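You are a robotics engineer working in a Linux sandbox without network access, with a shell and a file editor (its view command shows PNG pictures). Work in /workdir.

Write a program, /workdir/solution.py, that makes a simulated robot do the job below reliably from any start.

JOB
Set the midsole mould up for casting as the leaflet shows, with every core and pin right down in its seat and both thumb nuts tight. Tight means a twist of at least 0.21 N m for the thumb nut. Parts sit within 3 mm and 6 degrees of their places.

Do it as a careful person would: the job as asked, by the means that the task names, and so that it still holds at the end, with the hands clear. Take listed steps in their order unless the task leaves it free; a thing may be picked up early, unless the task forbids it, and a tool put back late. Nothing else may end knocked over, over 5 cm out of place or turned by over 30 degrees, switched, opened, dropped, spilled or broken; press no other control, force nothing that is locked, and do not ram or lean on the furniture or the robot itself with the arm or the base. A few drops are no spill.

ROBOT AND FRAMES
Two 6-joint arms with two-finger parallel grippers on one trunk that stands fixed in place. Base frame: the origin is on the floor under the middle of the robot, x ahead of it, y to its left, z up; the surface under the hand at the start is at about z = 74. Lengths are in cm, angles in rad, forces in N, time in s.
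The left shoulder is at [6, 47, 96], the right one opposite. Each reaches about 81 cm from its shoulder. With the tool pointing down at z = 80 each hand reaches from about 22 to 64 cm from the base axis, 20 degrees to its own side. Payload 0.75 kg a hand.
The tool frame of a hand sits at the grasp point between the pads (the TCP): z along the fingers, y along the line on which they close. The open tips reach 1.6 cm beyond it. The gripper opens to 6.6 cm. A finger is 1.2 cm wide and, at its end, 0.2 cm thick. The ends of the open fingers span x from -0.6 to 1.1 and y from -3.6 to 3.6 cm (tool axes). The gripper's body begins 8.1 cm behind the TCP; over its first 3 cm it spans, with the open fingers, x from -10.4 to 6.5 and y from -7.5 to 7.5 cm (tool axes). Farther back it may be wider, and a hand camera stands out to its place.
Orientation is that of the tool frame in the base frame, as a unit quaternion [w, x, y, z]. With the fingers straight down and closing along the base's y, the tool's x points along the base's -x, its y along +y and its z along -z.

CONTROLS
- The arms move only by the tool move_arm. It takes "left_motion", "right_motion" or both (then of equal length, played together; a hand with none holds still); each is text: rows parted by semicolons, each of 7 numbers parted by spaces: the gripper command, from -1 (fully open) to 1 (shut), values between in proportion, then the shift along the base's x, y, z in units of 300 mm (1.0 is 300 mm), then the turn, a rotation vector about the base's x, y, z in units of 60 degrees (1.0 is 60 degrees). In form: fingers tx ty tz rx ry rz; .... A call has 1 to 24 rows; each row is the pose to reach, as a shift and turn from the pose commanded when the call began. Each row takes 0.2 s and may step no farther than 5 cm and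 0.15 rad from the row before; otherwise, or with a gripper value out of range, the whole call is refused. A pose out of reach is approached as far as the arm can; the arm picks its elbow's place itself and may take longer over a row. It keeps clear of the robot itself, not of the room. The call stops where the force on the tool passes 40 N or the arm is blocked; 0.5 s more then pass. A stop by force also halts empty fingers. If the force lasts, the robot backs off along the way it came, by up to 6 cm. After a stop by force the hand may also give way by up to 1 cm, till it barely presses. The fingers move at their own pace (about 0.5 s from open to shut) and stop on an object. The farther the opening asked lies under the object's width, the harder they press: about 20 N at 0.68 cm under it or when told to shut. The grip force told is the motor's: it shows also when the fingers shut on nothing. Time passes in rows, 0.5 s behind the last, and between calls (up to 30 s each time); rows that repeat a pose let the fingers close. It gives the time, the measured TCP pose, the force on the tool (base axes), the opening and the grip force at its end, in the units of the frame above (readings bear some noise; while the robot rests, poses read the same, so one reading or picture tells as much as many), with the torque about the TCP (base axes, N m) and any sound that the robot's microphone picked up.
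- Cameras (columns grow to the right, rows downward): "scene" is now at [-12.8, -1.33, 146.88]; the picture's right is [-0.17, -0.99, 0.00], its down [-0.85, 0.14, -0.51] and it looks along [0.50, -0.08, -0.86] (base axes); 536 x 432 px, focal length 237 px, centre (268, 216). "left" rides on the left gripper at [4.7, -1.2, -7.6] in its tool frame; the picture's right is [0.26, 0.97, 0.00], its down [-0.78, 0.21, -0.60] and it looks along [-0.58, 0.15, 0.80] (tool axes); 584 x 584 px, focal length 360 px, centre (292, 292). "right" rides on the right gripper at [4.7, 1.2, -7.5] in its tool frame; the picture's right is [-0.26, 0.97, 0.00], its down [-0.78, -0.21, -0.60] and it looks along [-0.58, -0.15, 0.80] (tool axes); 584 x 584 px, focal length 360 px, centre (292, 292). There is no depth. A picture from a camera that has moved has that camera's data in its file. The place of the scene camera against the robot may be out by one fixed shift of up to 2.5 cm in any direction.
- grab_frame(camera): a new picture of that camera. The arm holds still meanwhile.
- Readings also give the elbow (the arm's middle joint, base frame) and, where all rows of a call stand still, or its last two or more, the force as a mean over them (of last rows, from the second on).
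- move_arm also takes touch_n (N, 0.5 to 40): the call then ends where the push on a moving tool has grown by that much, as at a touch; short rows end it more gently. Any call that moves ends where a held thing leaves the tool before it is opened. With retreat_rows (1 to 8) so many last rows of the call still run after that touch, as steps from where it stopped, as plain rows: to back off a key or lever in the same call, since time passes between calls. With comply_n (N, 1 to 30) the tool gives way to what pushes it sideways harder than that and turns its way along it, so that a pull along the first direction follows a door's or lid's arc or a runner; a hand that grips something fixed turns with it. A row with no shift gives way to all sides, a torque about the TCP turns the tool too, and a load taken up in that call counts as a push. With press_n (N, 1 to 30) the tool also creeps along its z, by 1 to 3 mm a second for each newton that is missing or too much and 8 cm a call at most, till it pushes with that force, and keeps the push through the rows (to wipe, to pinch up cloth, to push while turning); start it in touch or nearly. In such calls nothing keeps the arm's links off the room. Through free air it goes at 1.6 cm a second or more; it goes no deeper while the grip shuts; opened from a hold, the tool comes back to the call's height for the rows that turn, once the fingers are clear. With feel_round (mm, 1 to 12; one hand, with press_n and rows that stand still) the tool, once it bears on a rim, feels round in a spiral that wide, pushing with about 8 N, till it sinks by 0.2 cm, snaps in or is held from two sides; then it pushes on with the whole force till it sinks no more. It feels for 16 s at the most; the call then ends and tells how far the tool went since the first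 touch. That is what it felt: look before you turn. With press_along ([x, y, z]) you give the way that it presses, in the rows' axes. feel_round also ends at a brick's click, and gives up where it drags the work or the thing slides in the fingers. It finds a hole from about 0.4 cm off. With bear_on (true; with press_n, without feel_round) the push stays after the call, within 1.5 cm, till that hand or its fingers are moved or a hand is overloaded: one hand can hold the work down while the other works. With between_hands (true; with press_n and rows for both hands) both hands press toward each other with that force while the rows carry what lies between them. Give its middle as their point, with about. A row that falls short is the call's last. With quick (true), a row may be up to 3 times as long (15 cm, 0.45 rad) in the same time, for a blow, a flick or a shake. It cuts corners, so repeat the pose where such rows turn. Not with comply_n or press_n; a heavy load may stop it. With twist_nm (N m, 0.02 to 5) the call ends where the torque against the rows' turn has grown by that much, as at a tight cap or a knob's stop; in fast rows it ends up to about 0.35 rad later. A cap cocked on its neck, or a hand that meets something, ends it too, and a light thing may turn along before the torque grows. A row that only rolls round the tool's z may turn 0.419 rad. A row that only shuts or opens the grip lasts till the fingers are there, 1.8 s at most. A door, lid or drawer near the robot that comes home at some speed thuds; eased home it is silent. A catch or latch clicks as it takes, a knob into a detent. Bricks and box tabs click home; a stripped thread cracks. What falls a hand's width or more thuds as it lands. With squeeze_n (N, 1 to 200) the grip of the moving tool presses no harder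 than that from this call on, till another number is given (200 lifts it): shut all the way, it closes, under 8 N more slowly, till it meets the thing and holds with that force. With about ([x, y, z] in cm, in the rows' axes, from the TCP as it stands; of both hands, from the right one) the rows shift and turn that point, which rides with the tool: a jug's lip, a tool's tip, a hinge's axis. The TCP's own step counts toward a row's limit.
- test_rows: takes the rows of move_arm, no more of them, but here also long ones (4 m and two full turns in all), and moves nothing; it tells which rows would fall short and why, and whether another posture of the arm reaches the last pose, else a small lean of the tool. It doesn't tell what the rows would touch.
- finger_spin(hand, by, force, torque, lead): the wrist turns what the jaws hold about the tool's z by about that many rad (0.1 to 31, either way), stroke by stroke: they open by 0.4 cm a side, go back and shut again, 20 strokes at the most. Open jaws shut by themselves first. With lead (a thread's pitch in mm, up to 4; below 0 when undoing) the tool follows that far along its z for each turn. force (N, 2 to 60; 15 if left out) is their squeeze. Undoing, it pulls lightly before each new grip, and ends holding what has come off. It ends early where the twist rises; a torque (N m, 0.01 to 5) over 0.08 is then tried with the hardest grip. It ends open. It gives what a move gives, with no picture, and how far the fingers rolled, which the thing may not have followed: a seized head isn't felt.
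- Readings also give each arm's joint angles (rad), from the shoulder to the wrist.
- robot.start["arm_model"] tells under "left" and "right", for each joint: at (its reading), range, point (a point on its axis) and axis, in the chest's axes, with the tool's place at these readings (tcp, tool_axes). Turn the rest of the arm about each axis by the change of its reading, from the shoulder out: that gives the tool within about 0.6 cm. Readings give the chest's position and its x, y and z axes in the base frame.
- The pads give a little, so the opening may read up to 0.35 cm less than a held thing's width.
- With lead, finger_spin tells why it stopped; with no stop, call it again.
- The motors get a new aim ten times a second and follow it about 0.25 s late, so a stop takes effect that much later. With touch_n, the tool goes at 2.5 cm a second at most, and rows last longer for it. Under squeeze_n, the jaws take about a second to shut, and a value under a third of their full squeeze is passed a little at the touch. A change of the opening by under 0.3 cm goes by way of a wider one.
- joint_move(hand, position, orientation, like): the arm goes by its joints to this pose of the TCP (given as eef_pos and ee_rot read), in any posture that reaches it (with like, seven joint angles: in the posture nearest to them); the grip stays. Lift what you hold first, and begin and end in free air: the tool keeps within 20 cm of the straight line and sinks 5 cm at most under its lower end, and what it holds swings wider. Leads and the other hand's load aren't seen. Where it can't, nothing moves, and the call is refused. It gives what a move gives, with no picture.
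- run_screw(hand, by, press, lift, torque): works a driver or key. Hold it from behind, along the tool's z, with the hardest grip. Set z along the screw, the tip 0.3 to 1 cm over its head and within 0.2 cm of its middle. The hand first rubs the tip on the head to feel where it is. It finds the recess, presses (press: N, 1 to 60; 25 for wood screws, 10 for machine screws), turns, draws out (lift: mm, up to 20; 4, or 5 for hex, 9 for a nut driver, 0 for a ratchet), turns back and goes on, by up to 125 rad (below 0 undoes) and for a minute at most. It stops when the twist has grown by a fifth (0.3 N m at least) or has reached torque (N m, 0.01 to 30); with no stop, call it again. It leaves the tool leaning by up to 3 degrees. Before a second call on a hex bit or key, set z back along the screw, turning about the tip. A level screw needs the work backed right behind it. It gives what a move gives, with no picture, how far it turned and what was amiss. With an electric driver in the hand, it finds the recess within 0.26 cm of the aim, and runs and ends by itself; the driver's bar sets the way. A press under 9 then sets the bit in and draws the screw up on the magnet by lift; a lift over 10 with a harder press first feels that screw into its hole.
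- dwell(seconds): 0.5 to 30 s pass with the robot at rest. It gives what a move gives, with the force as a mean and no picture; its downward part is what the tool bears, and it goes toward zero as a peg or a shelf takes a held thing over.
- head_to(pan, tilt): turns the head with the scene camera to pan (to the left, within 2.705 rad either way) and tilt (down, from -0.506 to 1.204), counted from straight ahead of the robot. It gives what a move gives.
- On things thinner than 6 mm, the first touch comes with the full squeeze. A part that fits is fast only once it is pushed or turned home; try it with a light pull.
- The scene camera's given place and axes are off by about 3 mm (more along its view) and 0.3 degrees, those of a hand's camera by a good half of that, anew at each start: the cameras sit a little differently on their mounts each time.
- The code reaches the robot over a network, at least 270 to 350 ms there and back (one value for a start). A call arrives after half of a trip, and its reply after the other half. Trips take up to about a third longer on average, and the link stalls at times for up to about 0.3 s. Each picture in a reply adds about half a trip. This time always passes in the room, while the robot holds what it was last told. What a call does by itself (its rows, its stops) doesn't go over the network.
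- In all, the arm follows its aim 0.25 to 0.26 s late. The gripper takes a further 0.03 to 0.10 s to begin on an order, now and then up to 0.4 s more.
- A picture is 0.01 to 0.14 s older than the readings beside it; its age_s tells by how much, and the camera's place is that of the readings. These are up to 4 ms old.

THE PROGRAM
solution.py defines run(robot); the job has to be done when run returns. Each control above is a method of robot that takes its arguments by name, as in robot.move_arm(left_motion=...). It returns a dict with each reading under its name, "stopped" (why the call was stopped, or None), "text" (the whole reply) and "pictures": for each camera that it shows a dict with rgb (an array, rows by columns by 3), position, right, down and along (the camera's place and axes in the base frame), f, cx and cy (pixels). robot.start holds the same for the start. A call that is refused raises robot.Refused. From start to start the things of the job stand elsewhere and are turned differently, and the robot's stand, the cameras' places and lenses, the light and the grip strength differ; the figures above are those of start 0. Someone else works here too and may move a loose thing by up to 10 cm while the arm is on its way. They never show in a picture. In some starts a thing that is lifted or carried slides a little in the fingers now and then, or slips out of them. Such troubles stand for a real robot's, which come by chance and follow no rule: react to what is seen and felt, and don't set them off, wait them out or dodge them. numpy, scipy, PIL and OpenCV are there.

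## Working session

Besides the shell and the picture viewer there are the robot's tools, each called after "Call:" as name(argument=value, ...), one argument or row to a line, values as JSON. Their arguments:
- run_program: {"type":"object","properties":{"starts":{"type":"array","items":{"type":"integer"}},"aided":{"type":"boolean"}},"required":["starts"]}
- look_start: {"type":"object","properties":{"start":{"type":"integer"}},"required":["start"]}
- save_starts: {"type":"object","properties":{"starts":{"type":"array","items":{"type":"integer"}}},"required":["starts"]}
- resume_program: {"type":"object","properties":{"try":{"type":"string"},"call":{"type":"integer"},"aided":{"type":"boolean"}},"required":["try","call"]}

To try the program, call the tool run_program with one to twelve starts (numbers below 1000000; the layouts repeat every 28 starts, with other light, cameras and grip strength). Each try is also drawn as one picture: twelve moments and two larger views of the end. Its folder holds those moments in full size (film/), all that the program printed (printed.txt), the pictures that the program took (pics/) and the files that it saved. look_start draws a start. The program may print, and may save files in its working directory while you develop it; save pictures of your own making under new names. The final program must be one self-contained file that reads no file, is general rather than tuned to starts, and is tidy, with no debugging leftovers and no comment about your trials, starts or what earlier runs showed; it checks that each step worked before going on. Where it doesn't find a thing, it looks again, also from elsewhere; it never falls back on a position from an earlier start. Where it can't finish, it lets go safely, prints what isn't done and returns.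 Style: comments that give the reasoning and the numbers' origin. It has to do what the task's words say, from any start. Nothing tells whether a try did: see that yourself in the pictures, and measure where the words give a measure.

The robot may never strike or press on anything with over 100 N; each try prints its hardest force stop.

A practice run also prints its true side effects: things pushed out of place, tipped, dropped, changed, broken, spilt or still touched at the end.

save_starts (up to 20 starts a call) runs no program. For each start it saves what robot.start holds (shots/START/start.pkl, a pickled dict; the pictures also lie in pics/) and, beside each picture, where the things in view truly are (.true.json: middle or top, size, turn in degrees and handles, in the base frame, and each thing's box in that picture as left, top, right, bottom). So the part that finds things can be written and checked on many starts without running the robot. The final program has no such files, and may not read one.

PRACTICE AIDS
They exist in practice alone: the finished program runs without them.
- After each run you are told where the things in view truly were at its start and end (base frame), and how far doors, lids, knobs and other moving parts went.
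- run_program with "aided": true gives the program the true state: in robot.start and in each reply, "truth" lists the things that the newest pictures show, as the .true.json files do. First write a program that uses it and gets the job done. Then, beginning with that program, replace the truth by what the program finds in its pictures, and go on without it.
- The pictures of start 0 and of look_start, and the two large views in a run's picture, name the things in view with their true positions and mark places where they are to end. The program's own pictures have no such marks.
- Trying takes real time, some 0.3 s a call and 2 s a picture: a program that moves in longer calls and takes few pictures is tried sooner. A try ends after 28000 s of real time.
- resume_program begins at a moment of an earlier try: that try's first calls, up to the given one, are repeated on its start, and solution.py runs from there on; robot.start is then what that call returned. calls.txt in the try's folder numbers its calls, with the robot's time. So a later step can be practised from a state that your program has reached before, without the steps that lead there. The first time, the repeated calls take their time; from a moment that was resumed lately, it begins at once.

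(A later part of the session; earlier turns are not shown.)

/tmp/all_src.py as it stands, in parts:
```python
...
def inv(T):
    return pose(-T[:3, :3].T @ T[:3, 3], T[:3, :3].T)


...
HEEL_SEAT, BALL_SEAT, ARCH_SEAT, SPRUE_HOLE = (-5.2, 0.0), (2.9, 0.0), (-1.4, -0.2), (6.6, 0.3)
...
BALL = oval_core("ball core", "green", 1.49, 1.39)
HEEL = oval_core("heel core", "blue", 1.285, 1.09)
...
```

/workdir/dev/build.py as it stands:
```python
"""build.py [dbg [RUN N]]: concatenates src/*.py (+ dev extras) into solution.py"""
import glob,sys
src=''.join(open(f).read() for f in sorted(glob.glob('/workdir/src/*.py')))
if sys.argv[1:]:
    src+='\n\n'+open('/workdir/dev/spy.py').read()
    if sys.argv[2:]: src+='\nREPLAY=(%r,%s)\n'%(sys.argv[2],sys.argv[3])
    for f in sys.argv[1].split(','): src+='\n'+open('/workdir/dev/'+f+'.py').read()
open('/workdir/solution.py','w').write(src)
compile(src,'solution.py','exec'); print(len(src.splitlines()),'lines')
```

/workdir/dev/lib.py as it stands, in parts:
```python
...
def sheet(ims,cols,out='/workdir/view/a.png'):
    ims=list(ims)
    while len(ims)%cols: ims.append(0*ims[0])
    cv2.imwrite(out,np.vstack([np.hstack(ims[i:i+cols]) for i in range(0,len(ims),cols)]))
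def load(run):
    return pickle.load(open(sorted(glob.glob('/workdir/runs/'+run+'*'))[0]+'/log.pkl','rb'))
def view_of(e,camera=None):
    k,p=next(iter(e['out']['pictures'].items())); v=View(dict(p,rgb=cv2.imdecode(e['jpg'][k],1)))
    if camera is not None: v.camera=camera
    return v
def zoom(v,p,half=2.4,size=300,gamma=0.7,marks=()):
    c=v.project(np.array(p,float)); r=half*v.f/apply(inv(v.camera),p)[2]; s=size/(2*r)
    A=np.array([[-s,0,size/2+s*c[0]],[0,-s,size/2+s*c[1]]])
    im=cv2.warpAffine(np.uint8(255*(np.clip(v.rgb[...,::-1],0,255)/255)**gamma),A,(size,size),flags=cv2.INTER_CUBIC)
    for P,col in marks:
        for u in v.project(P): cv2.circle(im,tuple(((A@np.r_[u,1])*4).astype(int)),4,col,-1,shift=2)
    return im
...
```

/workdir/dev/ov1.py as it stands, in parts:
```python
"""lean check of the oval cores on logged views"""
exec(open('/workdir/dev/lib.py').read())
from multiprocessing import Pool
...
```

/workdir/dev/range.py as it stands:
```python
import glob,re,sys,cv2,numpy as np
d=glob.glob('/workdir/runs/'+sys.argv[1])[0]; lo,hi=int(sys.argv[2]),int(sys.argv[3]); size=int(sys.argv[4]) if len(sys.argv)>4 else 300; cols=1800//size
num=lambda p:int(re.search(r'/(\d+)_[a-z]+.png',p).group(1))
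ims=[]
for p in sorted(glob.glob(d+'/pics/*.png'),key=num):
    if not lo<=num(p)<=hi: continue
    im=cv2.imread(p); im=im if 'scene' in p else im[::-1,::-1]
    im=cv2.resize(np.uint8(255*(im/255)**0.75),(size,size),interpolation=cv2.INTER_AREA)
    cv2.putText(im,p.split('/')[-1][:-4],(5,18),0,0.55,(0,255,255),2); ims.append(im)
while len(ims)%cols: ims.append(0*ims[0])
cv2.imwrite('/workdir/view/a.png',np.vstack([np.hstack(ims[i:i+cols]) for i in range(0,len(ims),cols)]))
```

```bash
cd /workdir; for s in 517 523 309 502; do echo == $s; grep -E "COCK|flat|SETBACK|height" runs/040_start$s/trace.txt | cut -c1-170; done
```

```text
== 517
  18     0 COCK arch core [ 0.3 -0.   0. ]
  28     0    height arch core None 0.43/26 yaw -179.4 TRUE [48.4, -5.6, 77.3] y-90 t39
  30     0    height arch core None 0.42/26 yaw -179.4 TRUE [48.4, -5.6, 77.3] y-90 t39
  32     0    height arch core None 0.52/34 yaw -179.4 TRUE [48.4, -5.6, 77.3] y-90 t39
  34     0    height arch core None 0.43/27 yaw -179.4 TRUE [48.4, -5.6, 77.3] y-90 t39
  34     0 SETBACK in confirm : the arch core isn't down in its seat
  69   193 SETBACK in take : the arch core lies on its side
  74     0 SETBACK in take : the arch core calls for another grip
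 116     0    height arch core -1.1 0.94/43 yaw 179.9 TRUE [48.3, -5.6, 77.0] y-90 t0
 118     0    flat arch core True TRUE [48.3, -5.6, 77.0] y-90 t0 ['n118 az118 0.74 lean0.03 h-0.06']
 133     0 COCK ball core [0.    0.375 0.   ]
 150     0    height ball core 4.3 0.79/56 yaw 179.3 TRUE [48.5, -9.7, 77.9] y-89 t21
 152     0    height ball core None 0.57/39 yaw 179.3 TRUE [48.5, -9.7, 77.9] y-89 t21
 154     0    height ball core None 0.36/25 yaw 179.3 TRUE [48.5, -9.7, 77.9] y-89 t21
 156     0    height ball core None 0.56/39 yaw 179.3 TRUE [48.5, -9.7, 77.9] y-89 t21
 156     0 SETBACK in confirm : the ball core isn't down in its seat
 182     0    height ball core -1.0 0.96/63 yaw -179.1 TRUE [48.5, -10.0, 77.5] y-90 t0
 184     0    flat ball core True TRUE [48.5, -10.0, 77.5] y-90 t0 ['n184 az115 0.95 lean0.04 h-0.09']
 209     0 COCK heel core [-0.437  0.     0.   ]
 219     0    height heel core None 0.39/25 yaw -0.2 TRUE [48.6, -1.8, 77.8] y94 t25
 221     0    height heel core None 0.37/23 yaw -0.2 TRUE [48.6, -1.8, 77.8] y94 t25
 223     0    height heel core None 0.48/29 yaw -0.2 TRUE [48.6, -1.8, 77.8] y94 t25
 225     0    height heel core None 0.36/23 yaw -0.2 TRUE [48.6, -1.8, 77.8] y94 t25
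 225     0 SETBACK in confirm : the heel core isn't down in its seat
 254     0    height heel core 0.0 0.98/59 yaw 3.0 TRUE [48.5, -1.9, 77.5] y93 t0
 256     0    flat heel core True TRUE [48.5, -1.9, 77.5] y93 t0 ['n256 az123 0.91 lean0.02 h-0.01']
== 523
  20     0 COCK arch core [-0.35   0.004  0.   ]
  34     0    height arch core 3.3 0.85/51 yaw 0.6 TRUE [57.9, -5.5, 77.6] y-90 t2
  36     0    height arch core None 0.48/30 yaw 0.6 TRUE [57.9, -5.5, 77.6] y-90 t2
  38     0    height arch core 2.9 0.80/51 yaw 0.2 TRUE [57.9, -5.5, 77.6] y-90 t2
  40     0    height arch core None 0.58/39 yaw 0.2 TRUE [57.9, -5.5, 77.6] y-90 t2
  40     0 SETBACK in confirm : the arch core isn't down in its seat
  69     0    height arch core 0.1 0.86/35 yaw 179.7 TRUE [58.3, -5.6, 77.0] y-91 t0
  71     0    flat arch core True TRUE [58.3, -5.6, 77.0] y-91 t0 ['n71 az113 0.79 lean0.02 h0.01']
  77     0 SETBACK in study : the ball core isn't where it was
  96     0 COCK ball core [-0.005 -0.375  0.   ]
 106     0    height ball core -0.1 0.95/61 yaw -0.4 TRUE [58.5, -9.9, 77.5] y93 t0
 108     0    flat ball core True TRUE [58.5, -9.9, 77.5] y93 t0 ['n108 az125 0.94 lean0.02 h-0.00']
 134     0 COCK heel core [0.006 0.5   0.   ]
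 135   315 SETBACK in send : stopped in row 8 (right hand): the held thing left the tool; the commanded pose is now the measured one
 186     0    height heel core -0.0 0.94/56 yaw -3.2 TRUE [58.5, -1.8, 77.5] y68 t180
 194     0    flat heel core True TRUE [58.5, -1.8, 77.5] y68 t180 ['n188 az132 0.62 lean0.08 h-0.00', 'n190 az132 0.54 lean0.06 h0.03', 'n192 az104 0.75 lean0.06 h-0.00'
 202     0 SETBACK in confirm : the heel core is turned in its seat
 219     0    height heel core 0.1 0.95/57 yaw 178.6 TRUE [58.5, -1.8, 77.5] y89 t180
 221     0    flat heel core True TRUE [58.5, -1.8, 77.5] y89 t180 ['n221 az132 0.89 lean0.01 h0.02']
== 309
  18     0 COCK arch core [ 0.002 -0.3    0.   ]
  28     0    height arch core -3.8 0.78/34 yaw -176.5 TRUE [48.3, -5.8, 77.4] y-88 t16
  38     0    flat arch core False TRUE [48.3, -5.8, 77.4] y-88 t16 ['n30 az118 0.49 lean0.25 h0.20', 'n32 az130 0.97 lean0.26 h0.10', 'n34 az105 0.41 lean0.30 h0.20', 'n
  38     0 SETBACK in confirm : the arch core isn't down in its seat
  69     0    height arch core None 0.60/26 yaw -179.8 TRUE [48.2, -5.7, 77.0] y-90 t0
  71     0    height arch core -1.0 0.95/60 yaw 179.9 TRUE [48.2, -5.7, 77.0] y-90 t0
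  73     0    flat arch core True TRUE [48.2, -5.7, 77.0] y-90 t0 ['n73 az120 0.93 lean0.04 h-0.14']
  92     0 COCK ball core [-0.003  0.5    0.   ]
 102     0    height ball core -0.8 0.94/62 yaw 177.8 TRUE [48.5, -9.9, 77.5] y-97 t0
 104     0    flat ball core True TRUE [48.5, -9.9, 77.5] y-97 t0 ['n104 az116 0.85 lean0.03 h-0.06']
 112     0 SETBACK in confirm : the ball core is turned in its seat
 131     0    height ball core -0.7 0.95/63 yaw -179.8 TRUE [48.5, -9.9, 77.5] y-89 t0
 133     0    flat ball core True TRUE [48.5, -9.9, 77.5] y-89 t0 ['n133 az116 0.95 lean0.03 h-0.06']
 159     0 COCK heel core [ 0.001 -0.25   0.   ]
 171     0    height heel core -0.4 0.84/49 yaw 179.7 TRUE [48.5, -1.8, 77.5] y-89 t0
 173     0    flat heel core True TRUE [48.5, -1.8, 77.5] y-89 t0 ['n173 az121 0.90 lean0.03 h-0.10']
== 502
  19    56 SETBACK in send : stopped in row 7 (right hand): the held thing left the tool; the commanded pose is now the measured one
  32     0 COCK arch core [-0.001 -0.2    0.   ]
  49     0    height arch core -0.6 0.92/42 yaw 179.4 TRUE [53.3, -10.6, 77.0] y89 t0
  51     0    flat arch core True TRUE [53.3, -10.6, 77.0] y89 t0 ['n51 az126 0.82 lean0.03 h-0.07']
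  70     0 COCK ball core [ 0.375 -0.002  0.   ]
  71   163 SETBACK in send : stopped in row 8 (right hand): the held thing left the tool; the commanded pose is now the measured one
 115     0    height ball core 0.1 0.74/48 yaw 1.2 TRUE [53.6, -14.9, 77.5] y111 t180
 117     0    flat ball core True TRUE [53.6, -14.9, 77.5] y111 t180 ['n117 az125 0.92 lean0.04 h0.03']
 125     0 SETBACK in confirm : the ball core is turned in its seat
 144     0    height ball core -0.4 0.98/64 yaw -177.4 TRUE [53.5, -14.9, 77.5] y93 t180
 146     0    flat ball core True TRUE [53.5, -14.9, 77.5] y93 t180 ['n146 az124 0.88 lean0.00 h-0.04']
 172     0 COCK heel core [0.002 0.375 0.   ]
 182     0    height heel core None 0.22/13 yaw 0.4 TRUE [53.5, -6.8, 77.8] y-86 t20
 184     0    height heel core 2.8 0.62/39 yaw -1.7 TRUE [53.5, -6.8, 77.8] y-86 t20
 186     0    height heel core None 0.34/22 yaw -1.7 TRUE [53.5, -6.8, 77.8] y-86 t20
 188     0    height heel core None 0.41/24 yaw -1.7 TRUE [53.5, -6.8, 77.8] y-86 t20
 188     0 SETBACK in confirm : the heel core isn't down in its seat
 214     0    height heel core 0.6 0.85/49 yaw -180.0 TRUE [53.6, -6.7, 77.5] y-89 t0
 216     0    flat heel core True TRUE [53.6, -6.7, 77.5] y-89 t0 ['n216 az116 0.93 lean0.05 h0.05']
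```

```bash
cd /workdir; python3 - <<'E'
exec(open('/workdir/dev/lib.py').read())
ims=[]
for run,kind,p,ns in (('040_start517',BALL,BALL_SEAT,(184,186,188,190)),('040_start502',BALL,BALL_SEAT,(146,148,150,152)),('040_start309',HEEL,HEEL_SEAT,(173,175,177,179)),('040_start523',HEEL,HEEL_SEAT,(221,223,225,227))):
    L=load(run)
    for n in ns:
        e=L[n]; f=dict(e.get('fits',[]))
        if 'mould' not in f: ims.append(np.zeros((400,400,3),np.uint8)); continue
        im=zoom(view_of(e,inv(f['mould'])),(*p,0.2),2.3,400); cv2.putText(im,'%s %d'%(run[4:],n),(5,18),0,0.6,(0,255,255),2); ims.append(im)
sheet(ims,4)
E
```

```text
(no output)
```

View /workdir/view/a.png

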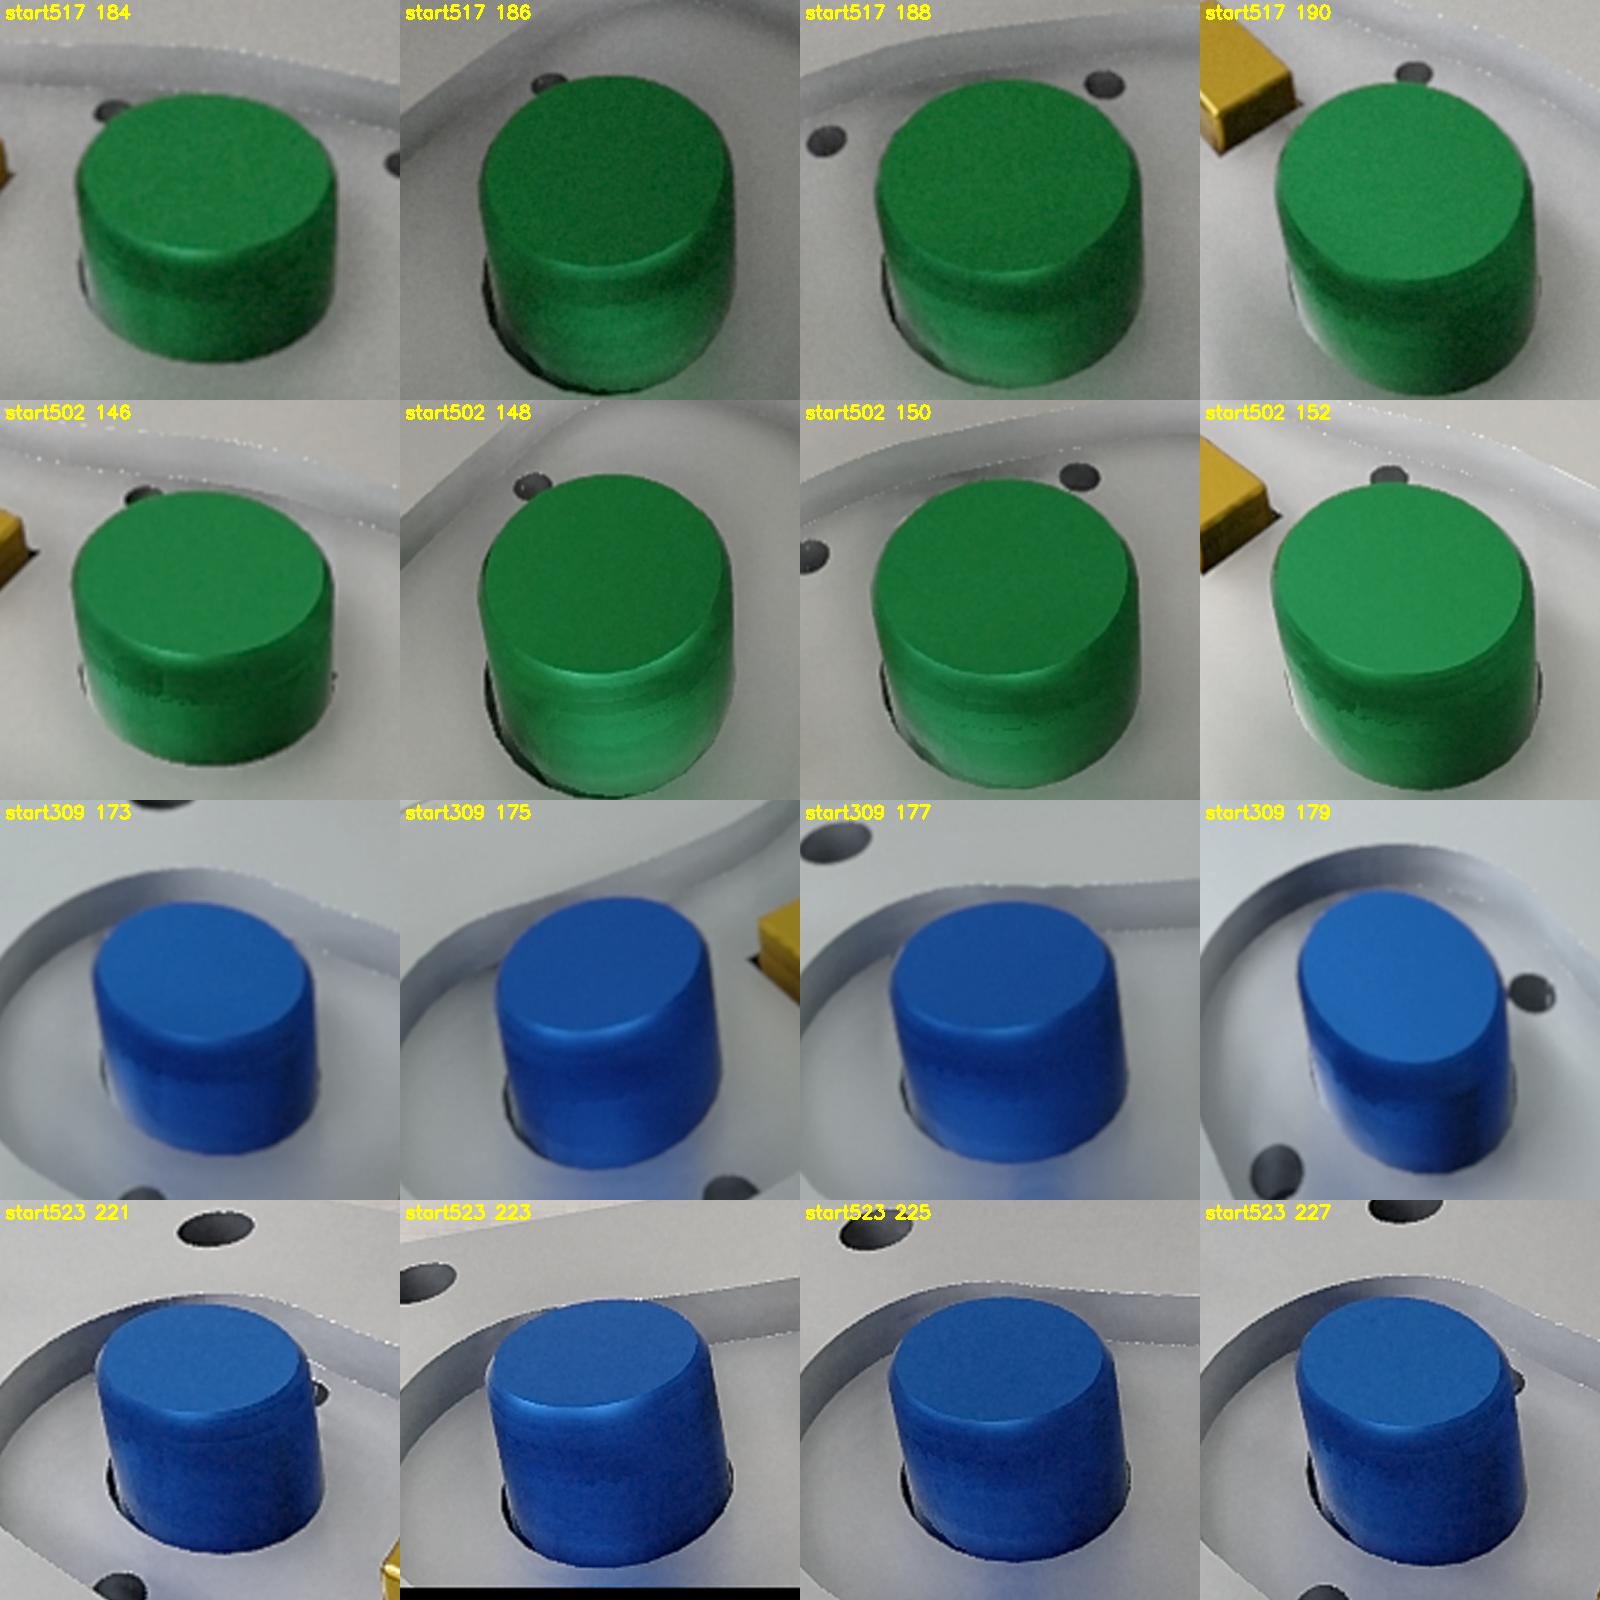

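```bash
cd /workdir; python3 dev/build.py; python3 dev/unused.py; awk 'length>120{print FILENAME": "FNR}' solution.py; grep -nE "open\(|pickle|truth|_tr\(|start [0-9]|trial|TODO|debug" solution.py; python3 -m pyflakes solution.py 2>/dev/null; diff old/final035.py solution.py; cp solution.py old/final041.py; rm -rf old/src041; cp -r src old/src041; md5sum solution.py
```

```text
2526 lines
[('_', 673)]
undefined []
2111c2111,2112
<         for _ in range(5):
---
>         # A picture tells the held part's distance only to about 2 %, so after two misses the aim allows for that.
>         for beyond in (0.0, 0.0, 0.2, -0.2, 0.0):
2112a2114
>             target = target + beyond * unit((arm.tool @ arm.mount)[:3, 2] * (1, 1, 0))
2358,2361c2360,2362
<     def confirm(self, seat):
<         """A picture tells a part's height to about 1.5 mm; a turn of 6 degrees is allowed."""
<         part, kind = seat.part, seat.kind
<         limit = 0.3 if kind is NUT else 0.18
---
>     def is_down(self, seat):
>         """A picture tells a part's height to about 1.5 mm. Where one leaves a doubt, others are taken."""
>         limit = 0.3 if seat.kind is NUT else 0.18
2364,2373c2365,2396
<         if height is None or height > limit:
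<             for view in self.views_of(part.middle, 13, [(0.9, 0.5), (0.9, -0.5), (0.6, 0.0)]):
<                 height = self.height_in(view, seat, 0.6)
<                 if height is not None and height <= limit:
<                     break
<             else:
<                 if kind is not NUT:
<                     part.doubt()
<                     seat.part = None
<                 raise Lost(part.middle, f"the {kind.name} isn't down in its seat")
---
>         if height is not None and height <= limit:
>             return True
>         views = self.views_of(seat.part.middle, 13, [(0.9, 0.5), (0.9, -0.5), (0.6, 0.0)])
>         return any(height is not None and height <= limit
>                    for height in (self.height_in(view, seat, 0.6) for view in views))
> 
>     def lies_flat(self, seat):
>         """A core can rest on the rim of its pocket, 0.6 up, and so lean by the angles given here. On the arch core,
>         the one lean hardly shows along its length and the other hardly from the side, so the look is cornerwise."""
>         bench, part, middle = self.bench, seat.part, pose(seat.kind.body.middle)
>         leans = np.diag((0.75, 0.25, 0) if seat.kind is ARCH else (0.35, 0.35, 0))[:2]
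>         rests = [np.eye(4)] + [middle @ pose(0.3 * UP, rotm(lean)) @ inv(middle) for lean in (*leans, *-leans)]
>         corner = wrap(yaw_of(bench.mould) + np.pi / 4 - self.arm.bearing(part.middle), np.pi / 2)
>         ways = [(0.8, corner), (0.65, corner + 0.25), (0.9, corner - 0.25), (0.7, corner + 0.5), (0.7, corner - 0.5)]
>         for view in self.views_of(part.middle, 12, ways):
>             view.blocked_by(bench.screens(part))
>             T = self.seen @ bench.mould @ seat.offset
>             fits = [view.fit(seat.kind.edges, P, resting(P, part.middle, 0.1, 0.3, 0.12, 0.1)) for P in T @ rests]
>             fit = max(fits, key=lambda fit: fit.score)
>             cornerwise = np.abs(unit((inv(T) @ view.camera)[:2, 3])).min() > np.sin(0.35)
>             if cornerwise and fit.share > 0.7 and lean_of(fit.T) < 0.1 and fit.T[2, 3] < T[2, 3] + 0.18:
>                 return True
>         return False
> 
>     def confirm(self, seat):
>         """A part that isn't right in its seat is taken out again. Of the 6 degrees allowed, 3.5 are granted."""
>         part, kind = seat.part, seat.kind
>         if not self.is_down(seat) or (kind in (ARCH, BALL, HEEL) and not self.lies_flat(seat)):
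>             if kind is not NUT:
>                 part.doubt()
>                 seat.part = None
>             raise Lost(part.middle, f"the {kind.name} isn't down in its seat")
2477c2500
<                 if seat.tries == 12:
---
>                 if seat.tries == 16:
b45ccd7df07fa928af116103de127a35  solution.py
```

Call:
run_program(
  starts=[524,525,526,527,528,529,530,531],
)

```text
start 524: the program ran to its end; ended at 1786 s after 813 calls; force stops 0; side effects: none; picture: runs/041_start524/film.png
truly, at the start (base frame, cm): core pin middle [39.5, -24.0, 74.6], turned 43.0 degrees; core pin middle [41.8, -32.2, 76.0], turned -90.0 degrees; core pin middle [46.2, -32.2, 76.0], turned -90.0 degrees; core pin middle [41.8, -36.0, 76.0], turned -90.0 degrees; core pin middle [46.2, -36.0, 76.0], turned -90.0 degrees; sprue bush middle [41.7, -50.7, 75.1], turned -112.0 degrees; guide pin middle [46.2, -39.8, 77.0], turned -90.0 degrees; guide pin middle [41.8, -43.6, 77.0], turned -90.0 degrees; guide pin middle [46.2, -43.6, 77.0], turned -90.0 degrees; heel core middle [30.5, -27.5, 75.1], turned -63.0 degrees; ball core middle [29.2, -33.3, 75.1], turned -169.0 degrees; arch core middle [33.6, -38.4, 74.6], turned -91.0 degrees; cover plate middle [29.2, -0.3, 75.6], turned -86.0 degrees; thumb nut middle [49.8, 15.8, 74.7], turned 45.0 degrees; thumb nut middle [55.6, 15.4, 74.7], turned 91.0 degrees; leaflet middle [65.6, -10.0, 87.3], turned -96.0 degrees
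truly, at the end (base frame, cm): core pin middle [41.2, -11.7, 78.2], turned 46.0 degrees; core pin middle [45.4, -2.0, 78.2], turned -19.0 degrees; core pin middle [46.1, -11.7, 78.2], turned -26.0 degrees; core pin middle [41.6, -2.0, 78.2], turned 11.0 degrees; core pin middle [41.1, -7.6, 78.2], turned 12.0 degrees; core pin middle [45.7, -7.5, 78.2], turned 31.0 degrees; guide pin middle [39.6, -15.2, 78.2], turned -11.0 degrees; guide pin middle [39.6, 0.8, 78.2], turned -14.0 degrees; heel core middle [43.5, -1.8, 77.5], turned 91.0 degrees; ball core middle [43.5, -9.9, 77.5], turned -90.0 degrees; cover plate middle [43.6, -7.0, 79.4], turned -90.0 degrees; thumb nut middle [43.5, 4.6, 79.3], turned 46.0 degrees; thumb nut middle [43.5, -18.6, 79.3], turned 46.0 degrees; right outsole middle [47.5, 66.5, 75.5], turned -93.0 degrees
stopped in row 5 (left hand): the held thing left the tool; the commanded pose is now the measured one

start 525: the program ran to its end; ended at 2412 s after 862 calls; force stops 0; side effects: none; picture: runs/041_start525/film.png
truly, at the start (base frame, cm): core pin middle [42.3, -22.6, 75.0], turned 30.0 degrees; core pin middle [46.8, -32.2, 76.0], turned -90.0 degrees; core pin middle [51.2, -32.2, 76.0], turned -90.0 degrees; core pin middle [46.8, -36.0, 76.0], turned -90.0 degrees; core pin middle [51.2, -36.0, 76.0], turned -90.0 degrees; sprue bush middle [61.5, -8.8, 75.1], turned -25.0 degrees; guide pin middle [51.2, -39.8, 77.0], turned -90.0 degrees; guide pin middle [46.8, -43.6, 77.0], turned -90.0 degrees; guide pin middle [51.2, -43.6, 77.0], turned -90.0 degrees; heel core middle [29.8, -28.0, 75.1], turned -143.0 degrees; ball core middle [34.7, -17.6, 75.1], turned -107.0 degrees; arch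 core middle [40.0, -36.0, 74.6], turned -67.0 degrees; cover plate middle [34.1, 2.0, 75.6], turned 79.0 degrees; thumb nut middle [37.8, 19.6, 74.7], turned -92.0 degrees; thumb nut middle [48.0, 31.7, 74.7], turned -62.0 degrees
truly, at the end (base frame, cm): core pin middle [50.3, -2.0, 78.2], turned 3.0 degrees; core pin middle [46.6, -2.0, 78.2], turned 1.0 degrees; core pin middle [50.7, -7.7, 78.2], turned 10.0 degrees; guide pin middle [44.6, -15.3, 78.2], turned -40.0 degrees; guide pin middle [44.6, 0.7, 78.2], turned -12.0 degrees; heel core middle [48.5, -1.9, 77.5], turned 91.0 degrees; ball core middle [48.4, -9.9, 77.5], turned -90.0 degrees; cover plate middle [48.6, -7.1, 79.4], turned -90.0 degrees; thumb nut middle [48.5, 4.6, 79.3], turned -99.0 degrees; thumb nut middle [48.5, -18.6, 79.3], turned -95.0 degrees; right outsole middle [52.5, 66.5, 75.5], turned -93.0 degrees
the sprue bush can't be gripped where it lies
the sprue bush can't be gripped where it lies
the sprue bush can't be gripped where it lies
the sprue bush can't be gripped where it lies
the sprue bush can't be gripped where it lies
the sprue bush can't be gripped where it lies
the sprue bush can't be gripped where it lies
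the sprue bush can't be gripped where it lies
the sprue bush can't be gripped where it lies
the sprue bush can't be gripped where it lies
the sprue bush can't be gripped where it lies
the sprue bush can't be gripped where it lies
the sprue bush can't be gripped where it lies
the sprue bush can't be gripped where it lies
the sprue bush can't be gripped where it lies
the sprue bush can't be gripped where it lies
Gave up: the sprue bush couldn't be seated
Not done: sprue bush

start 526: the program ran to its end; ended at 1697 s after 751 calls; force stops 0; side effects: none; picture: runs/041_start526/film.png
truly, at the start (base frame, cm): core pin middle [51.2, -28.4, 76.0], turned -90.0 degrees; core pin middle [46.8, -32.2, 76.0], turned -90.0 degrees; core pin middle [51.2, -32.2, 76.0], turned -90.0 degrees; core pin middle [46.8, -36.0, 76.0], turned -90.0 degrees; core pin middle [51.2, -36.0, 76.0], turned -90.0 degrees; sprue bush middle [56.6, -43.4, 75.1], turned 128.0 degrees; guide pin middle [51.2, -39.8, 77.0], turned -90.0 degrees; guide pin middle [46.8, -43.6, 77.0], turned -90.0 degrees; guide pin middle [51.2, -43.6, 77.0], turned -90.0 degrees; heel core middle [37.2, -29.7, 75.1], turned 118.0 degrees; ball core middle [30.0, -27.1, 75.1], turned -68.0 degrees; arch core middle [33.6, -39.8, 74.6], turned -70.0 degrees; cover plate middle [33.9, 4.5, 75.6], turned -102.0 degrees; thumb nut middle [42.9, 29.1, 74.7], turned 76.0 degrees; thumb nut middle [63.0, 28.4, 74.7], turned 7.0 degrees; leaflet middle [70.5, -0.7, 87.3], turned -94.0 degrees
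truly, at the end (base frame, cm): core pin middle [46.2, -11.8, 78.2], turned -63.0 degrees; core pin middle [50.3, -2.1, 78.2], turned -66.0 degrees; core pin middle [46.6, -2.1, 78.2], turned -10.0 degrees; core pin middle [50.7, -7.7, 78.2], turned -24.0 degrees; sprue bush middle [48.8, -13.8, 79.0], turned 129.0 degrees; guide pin middle [44.6, -15.2, 78.2], turned -57.0 degrees; heel core middle [48.5, -1.9, 77.5], turned 90.0 degrees; ball core middle [48.5, -9.8, 77.5], turned -90.0 degrees; cover plate middle [48.6, -7.1, 79.4], turned -90.0 degrees; thumb nut middle [48.5, 4.6, 79.3], turned 33.0 degrees; thumb nut middle [48.5, -18.6, 79.3], turned -41.0 degrees; right outsole middle [52.5, 66.5, 75.5], turned -93.0 degrees

start 527: the program ran to its end; ended at 1762 s after 793 calls; force stops 0; side effects: none; picture: runs/041_start527/film.png
truly, at the start (base frame, cm): core pin middle [46.8, -28.4, 76.0], turned -90.0 degrees; core pin middle [51.2, -28.4, 76.0], turned -90.0 degrees; core pin middle [46.8, -32.2, 76.0], turned -90.0 degrees; core pin middle [51.2, -32.2, 76.0], turned -90.0 degrees; core pin middle [46.8, -36.0, 76.0], turned -90.0 degrees; core pin middle [51.2, -36.0, 76.0], turned -90.0 degrees; sprue bush middle [42.7, -41.1, 75.1], turned 155.0 degrees; guide pin middle [51.2, -39.8, 77.0], turned -90.0 degrees; guide pin middle [46.8, -43.6, 77.0], turned -90.0 degrees; guide pin middle [51.2, -43.6, 77.0], turned -90.0 degrees; heel core middle [34.6, -20.1, 75.1], turned 37.0 degrees; ball core middle [34.1, -29.0, 75.1], turned -125.0 degrees; arch core middle [43.5, -29.3, 74.6], turned -104.0 degrees; cover plate middle [33.8, -1.6, 75.6], turned -96.0 degrees; thumb nut middle [45.2, 20.9, 74.7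], turned 110.0 degrees; thumb nut middle [57.7, 20.2, 74.7], turned -10.0 degrees
truly, at the end (base frame, cm): core pin middle [46.2, -11.8, 78.2], turned -66.0 degrees; core pin middle [50.4, -2.0, 78.2], turned 11.0 degrees; core pin middle [46.1, -7.6, 78.2], turned -44.0 degrees; core pin middle [46.6, -2.1, 78.2], turned -13.0 degrees; core pin middle [51.1, -11.7, 78.2], turned -66.0 degrees; core pin middle [50.7, -7.6, 78.2], turned -23.0 degrees; sprue bush middle [48.8, -13.7, 79.0], turned 155.0 degrees; guide pin middle [44.6, -15.2, 78.2], turned -51.0 degrees; heel core middle [48.6, -1.8, 77.5], turned -90.0 degrees; ball core middle [48.6, -9.9, 77.5], turned -91.0 degrees; cover plate middle [48.6, -7.1, 79.4], turned -90.0 degrees; thumb nut middle [48.5, -18.6, 79.3], turned 70.0 degrees; thumb nut middle [48.5, 4.6, 79.3], turned -13.0 degrees; right outsole middle [52.5, 66.5, 75.5], turned -93.0 degrees

start 528: the program ran to its end; ended at 1617 s after 711 calls; force stops 0; side effects: none; picture: runs/041_start528/film.png
truly, at the start (base frame, cm): core pin middle [41.8, -28.4, 76.0], turned -90.0 degrees; core pin middle [46.2, -28.4, 76.0], turned -90.0 degrees; core pin middle [41.8, -32.2, 76.0], turned -90.0 degrees; core pin middle [46.2, -32.2, 76.0], turned -90.0 degrees; core pin middle [41.8, -36.0, 76.0], turned -90.0 degrees; core pin middle [46.2, -36.0, 76.0], turned -90.0 degrees; sprue bush middle [30.7, -47.9, 75.1], turned 124.0 degrees; guide pin middle [46.2, -39.8, 77.0], turned -90.0 degrees; guide pin middle [41.8, -43.6, 77.0], turned -90.0 degrees; guide pin middle [46.2, -43.6, 77.0], turned -90.0 degrees; heel core middle [31.5, -8.1, 75.1], turned -99.0 degrees; ball core middle [29.1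, -27.1, 75.1], turned -65.0 degrees; arch core middle [34.6, -42.5, 74.6], turned -69.0 degrees; cover plate middle [28.4, 9.2, 75.6], turned -85.0 degrees; thumb nut middle [51.9, 14.6, 74.7], turned 161.0 degrees; thumb nut middle [49.6, 22.6, 74.7], turned 149.0 degrees
truly, at the end (base frame, cm): core pin middle [46.1, -11.6, 78.2], turned -81.0 degrees; core pin middle [45.4, -1.9, 78.2], turned 5.0 degrees; core pin middle [41.1, -7.6, 78.2], turned -20.0 degrees; core pin middle [45.7, -7.5, 78.2], turned 1.0 degrees; core pin middle [41.2, -11.7, 78.2], turned -20.0 degrees; core pin middle [41.6, -1.9, 78.2], turned 3.0 degrees; sprue bush middle [43.8, -13.6, 79.0], turned -136.0 degrees; guide pin middle [39.6, -15.2, 78.2], turned -11.0 degrees; guide pin middle [39.6, 0.8, 78.2], turned -41.0 degrees; heel core middle [43.5, -1.8, 77.5], turned -90.0 degrees; ball core middle [43.4, -9.9, 77.5], turned -90.0 degrees; cover plate middle [43.6, -6.9, 79.4], turned -90.0 degrees; thumb nut middle [43.5, 4.6, 79.3], turned -178.0 degrees; thumb nut middle [43.5, -18.6, 79.3], turned 111.0 degrees; right outsole middle [47.5, 66.5, 75.5], turned -93.0 degrees

start 529: the program ran to its end; ended at 1973 s after 833 calls; force stops 0; side effects: none; picture: runs/041_start529/film.png
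truly, at the start (base frame, cm): core pin middle [41.8, -28.4, 76.0], turned -90.0 degrees; core pin middle [46.2, -28.4, 76.0], turned -90.0 degrees; core pin middle [41.8, -32.2, 76.0], turned -90.0 degrees; core pin middle [46.2, -32.2, 76.0], turned -90.0 degrees; core pin middle [41.8, -36.0, 76.0], turned -90.0 degrees; core pin middle [46.2, -36.0, 76.0], turned -90.0 degrees; sprue bush middle [56.2, -41.5, 75.1], turned 6.0 degrees; guide pin middle [46.2, -39.8, 77.0], turned -90.0 degrees; guide pin middle [41.8, -43.6, 77.0], turned -90.0 degrees; guide pin middle [46.2, -43.6, 77.0], turned -90.0 degrees; heel core middle [33.2, -29.2, 75.1], turned 57.0 degrees; ball core middle [32.8, -22.6, 75.1], turned -93.0 degrees; arch core middle [34.7, -34.3, 74.6], turned -59.0 degrees; cover plate middle [28.3, 0.3, 75.6], turned -88.0 degrees; thumb nut middle [43.6, 23.5, 74.7], turned 23.0 degrees; thumb nut middle [56.9, 21.4, 74.7], turned 6.0 degrees
truly, at the end (base frame, cm): ball core middle [43.6, -9.9, 77.5], turned -90.0 degrees; cover plate middle [43.6, -6.9, 79.4], turned -90.0 degrees; thumb nut middle [43.5, -18.6, 79.3], turned 43.0 degrees; thumb nut middle [43.5, 4.6, 79.3], turned -1.0 degrees; right outsole middle [47.5, 66.5, 75.5], turned -93.0 degrees
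stopped in row 10 (left hand): the held thing left the tool; the commanded pose is now the measured one
stopped in row 8 (right hand): the held thing left the tool; the commanded pose is now the measured one

start 530: the program ran to its end; ended at 2300 s after 1026 calls; force stops 0; side effects: none; picture: runs/041_start530/film.png
truly, at the start (base frame, cm): core pin middle [51.8, -41.0, 76.0], turned -90.0 degrees; core pin middle [56.2, -41.0, 76.0], turned -90.0 degrees; sprue bush middle [31.3, -40.9, 75.1], turned 51.0 degrees; guide pin middle [56.2, -44.8, 77.0], turned -90.0 degrees; guide pin middle [51.8, -48.6, 77.0], turned -90.0 degrees; guide pin middle [56.2, -48.6, 77.0], turned -90.0 degrees; heel core middle [39.4, -29.8, 75.1], turned 3.0 degrees; ball core middle [42.8, -21.6, 75.1], turned 71.0 degrees; arch core middle [37.0, -42.6, 74.6], turned -63.0 degrees; cover plate middle [39.4, -4.2, 75.6], turned -93.0 degrees; thumb nut middle [53.1, 16.4, 74.7], turned -160.0 degrees; thumb nut middle [56.8, 24.3, 74.7], turned 74.0 degrees
truly, at the end (base frame, cm): sprue bush middle [53.8, -18.6, 79.0], turned 135.0 degrees; ball core middle [53.5, -14.8, 77.5], turned 91.0 degrees; cover plate middle [53.5, -12.0, 79.4], turned -90.0 degrees; thumb nut middle [53.5, -23.6, 79.3], turned -119.0 degrees; thumb nut middle [53.5, -0.4, 79.3], turned 27.0 degrees

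start 531: the program ran to its end; ended at 2076 s after 881 calls; force stops 0; side effects: none; picture: runs/041_start531/film.png
truly, at the start (base frame, cm): core pin middle [45.7, -25.0, 74.6], turned 125.0 degrees; core pin middle [46.8, -36.0, 76.0], turned -90.0 degrees; core pin middle [51.2, -36.0, 76.0], turned -90.0 degrees; sprue bush middle [38.0, -44.7, 75.1], turned -37.0 degrees; guide pin middle [51.2, -39.8, 77.0], turned -90.0 degrees; guide pin middle [46.8, -43.6, 77.0], turned -90.0 degrees; guide pin middle [51.2, -43.6, 77.0], turned -90.0 degrees; heel core middle [31.7, -21.6, 75.1], turned -47.0 degrees; ball core middle [39.7, -28.4, 75.1], turned -77.0 degrees; arch core middle [30.6, -30.2, 74.6], turned -60.0 degrees; cover plate middle [34.5, 0.0, 75.6], turned -89.0 degrees; thumb nut middle [46.1, 17.0, 74.7], turned -82.0 degrees; thumb nut middle [67.5, 18.6, 74.7], turned -151.0 degrees
truly, at the end (base frame, cm): core pin middle [46.1, -7.7, 78.2], turned -45.0 degrees; core pin middle [51.1, -11.8, 78.2], turned -65.0 degrees; core pin middle [50.7, -7.6, 78.2], turned -22.0 degrees; sprue bush middle [48.9, -13.7, 79.0], turned -106.0 degrees; ball core middle [48.6, -9.9, 77.5], turned -90.0 degrees; cover plate middle [48.6, -7.1, 79.4], turned -90.0 degrees; thumb nut middle [48.5, 4.6, 79.3], turned -69.0 degrees; thumb nut middle [48.5, -18.6, 79.3], turned 106.0 degrees; right outsole middle [52.5, 66.5, 75.5], turned -93.0 degrees
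the heel core isn't where it was
```

```bash
cd /workdir; for d in runs/*; do s=${d##*start}; [ $((s%28)) -eq 21 ] && echo "$d: $(tail -n3 $d/printed.txt | tr '\n' '|')"; done; grep -h "sprue bush" runs/029_start49/trace.txt | head -20; ls runs/041_start525/pics/*.png | sed 's#.*/##' | sort -n | tail -64 | tr '\n' ' '; cat dev/rp.py; sed -n 1,40p dev/st.py
```

```text
runs/027_start21: Gave up: the cover plate couldn't be seated|Not done: cover plate, thumb nut, thumb nut, core pin, core pin, core pin, core pin, core pin, core pin, sprue bush|calls 291 cpu 53 setbacks 0|
runs/028_start21: the core pin isn't where it was|the core pin isn't where it was|calls 974 cpu 239 setbacks 10|
runs/029_start49: the core pin doesn't go in|the core pin isn't where it was|calls 963 cpu 122 setbacks 2|
runs/030_start77: calls 849 cpu 130 setbacks 0|
runs/037_start21: calls 37 cpu 14 setbacks 0|
runs/041_start525: the sprue bush can't be gripped where it lies|Gave up: the sprue bush couldn't be seated|Not done: sprue bush|
 249     0    new sprue bush [ 61.8 -10.   74. ] yaw -1 lean 0 TRUE [61.5, -8.8, 75.1] y-25 t0
 936     0 TAKE sprue bush right cost 2.1 tilt0.52 az0.96 st0.2 | tilt0.52 az1.57 st0.3 tip [0.1 0.  1.5] 
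 939     0    measure sprue bush True 0.89/81 moved [-0.1  0.7  0.2] at [61.8 -9.9 74. ] yaw 52.5+-17.2 TRUE [61.5, -8.8, 75.1] y-25 t0
 941     0    measure sprue bush True 0.90/77 moved [-0.3 -0.1  0.3] at [61.8 -9.9 74. ] yaw 54.1+-17.2 TRUE [61.5, -8.8, 75.1] y-25 t0
 959  2202   sink sprue bush True 4
 962     0    height sprue bush -0.4 0.78/66 yaw -179.4 TRUE [48.8, -13.7, 79.0] y11 t0
734_right.png 737_right.png 747_right.png 749_right.png 751_right.png 753_right.png 755_right.png 757_right.png 759_right.png 763_right.png 765_right.png 767_right.png 773_right.png 777_right.png 781_right.png 794_right.png 796_right.png 798_right.png 800_right.png 804_right.png 806_right.png 808_right.png 813_right.png 815_right.png 817_right.png 821_right.png 823_right.png 825_right.png 830_right.png 832_right.png 834_right.png 838_right.png 840_right.png 842_right.png 846_right.png 848_right.png 850_right.png 855_right.png 857_right.png 859_right.png 863_right.png 865_right.png 867_right.png 872_right.png 874_right.png 876_right.png 880_right.png 882_right.png 884_right.png 888_right.png 890_right.png 892_right.png 897_right.png 899_right.png 901_right.png 905_right.png 907_right.png 909_right.png 913_right.png 915_right.png 917_right.png 922_right.png 924_right.png 926_right.png """rp.py RUN [N]: offline replay"""
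import sys,os; os.chdir('/tmp'); exec(compile(open('/workdir/solution.py').read(),'/workdir/solution.py','exec'))
_S['echo']=len(sys.argv)>3
try: _job(Spy(None,(sys.argv[1],int(sys.argv[2]) if sys.argv[2:] else None)))
except EndOfLog: print('end of log')
except AssertionError as e: print('diverged',e)
"""st.py RUN [N..]: replays with the run's own program; pickles the job's state when call N is reached, and at every Missing/no-free-way -> /tmp/state/RUN_N.pkl"""
import sys,os,pickle,glob; os.makedirs('/tmp/state',exist_ok=True); os.chdir('/tmp')
RUN=sys.argv[1]; NS=set(map(int,sys.argv[2:]))
exec(compile(open(glob.glob('/workdir/runs/'+RUN)[0]+'/solution.py').read(),'sol','exec'))
class P(pickle.Pickler):
    def persistent_id(self,o):
        if isinstance(o,Kind): return ('kind',o.name)
        if isinstance(o,Spy): return ('robot','')
        if callable(o) and getattr(o,'__name__','')=='edges': return ('edges',o.__self__.name)
def save(tag=''):
    n=_S['robot'].n; P(open('/tmp/state/%s_%d.pkl'%(RUN,n),'wb')).dump(_S['job']); print('saved',n,tag,flush=True)
_i=Job.__init__
def _i2(s,r): _i(s,r); _S['job']=s
Job.__init__=_i2
_s=Setback.__init__
def _s2(s,*a):
    _s(s,*a)
    if not NS: save(a)
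Setback.__init__=_s2
_l=Arm.look
def _l2(s):
    v=_l(s)
    if _S['robot'].n in NS: save()
    return v
Arm.look=_l2
try: _job(Spy(None,(RUN,max(NS)+1 if NS else None)))
except EndOfLog: print('end of log')
```

View /workdir/runs/041_start525/film.png

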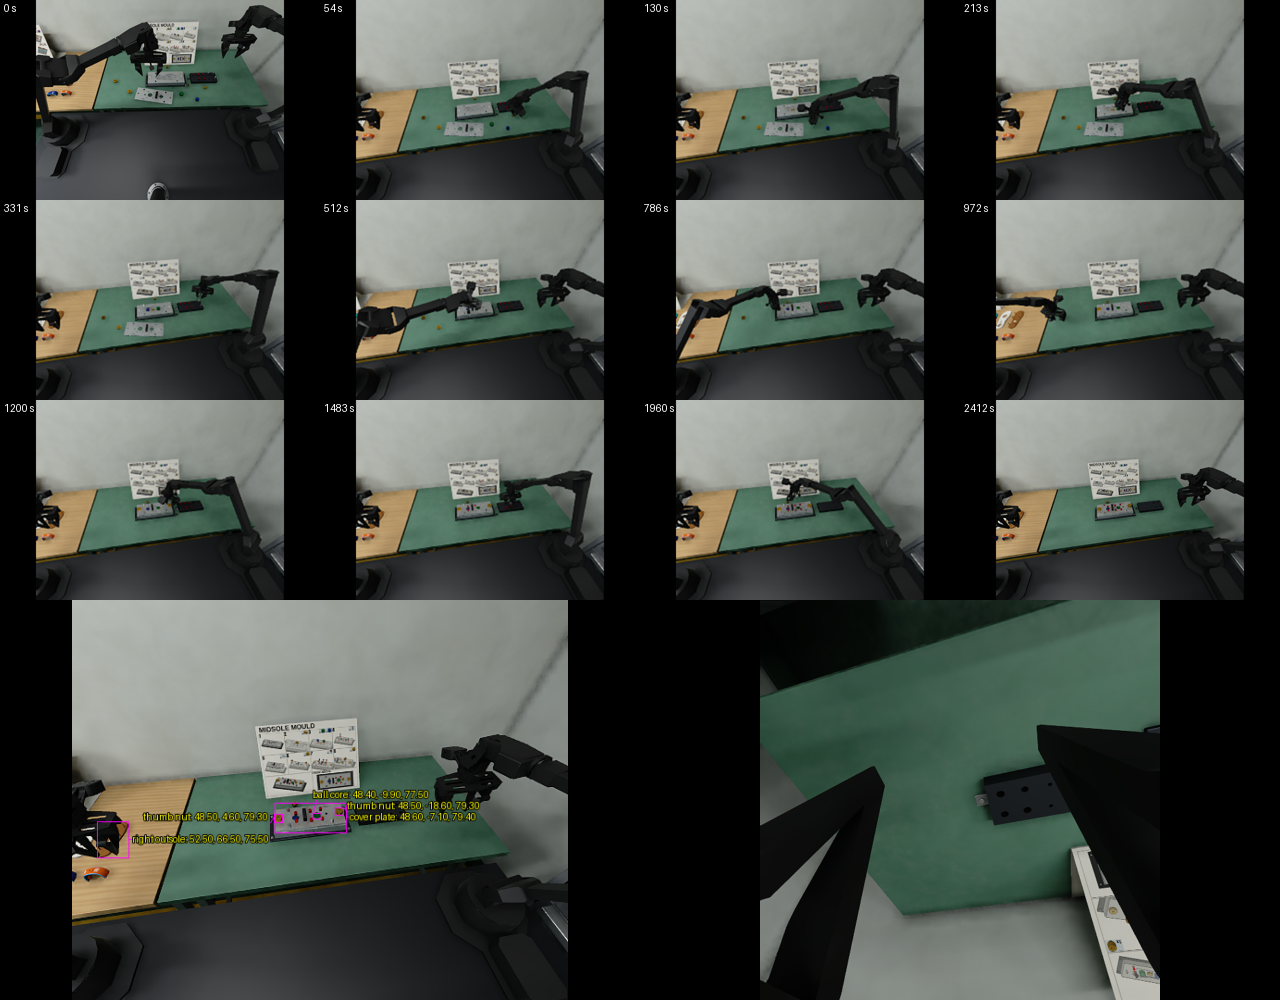

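```bash
cd /workdir; python3 dev/range.py 041_start525 777 810 450; tail -n 140 runs/041_start525/calls.txt | head -30; cat src/20_shapes.py | grep -n -i -A6 leaflet
```

```text
723 1661.6 s move_arm
724 1663.5 s move_arm
725 1665.3 s move_arm
726 1667.2 s move_arm
727 1669.0 s move_arm
728 1670.8 s move_arm
729 1673.1 s move_arm
730 1675.3 s move_arm
731 1675.7 s grab_frame
732 1680.9 s move_arm
733 1681.2 s grab_frame
734 1686.1 s move_arm
735 1686.5 s grab_frame
736 1689.0 s move_arm
737 1689.3 s grab_frame
738 1720.9 s move_arm
739 1723.5 s move_arm
740 1727.0 s move_arm
741 1727.4 s grab_frame
742 1730.8 s move_arm
743 1731.1 s grab_frame
744 1734.0 s move_arm
745 1734.4 s grab_frame
746 1766.0 s move_arm
747 1768.6 s move_arm
748 1772.3 s move_arm
749 1772.7 s grab_frame
750 1776.0 s move_arm
751 1776.3 s grab_frame
752 1779.2 s move_arm
56:# The leaflet is an A3 board that leans back on a prop. Its frame lies in the middle of its lower edge, with y behind.
57:LEAFLET_WEDGE = Solid([(x, y, z) for x in (-21, 21) for y, z in ((0, 0), (13.5, 27.5), (19.3, 0))])
58:LEAFLET_EDGES = np.vstack([line((-21, 0, 0), (21, 0, 0), UP, 40),
59-                           line((-21, 13.5, 27.5), (21, 13.5, 27.5), -UP, 20, weight=0.5)] +
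60-                          [line((x, 0, 0), (x, 13.5, 27.5), (-x, 0, 0), 20) for x in (-21, 21)])
61-
62-
63-def mould_edges(eye):
64-    floor = MOULD_FLOOR[:, :3]
```

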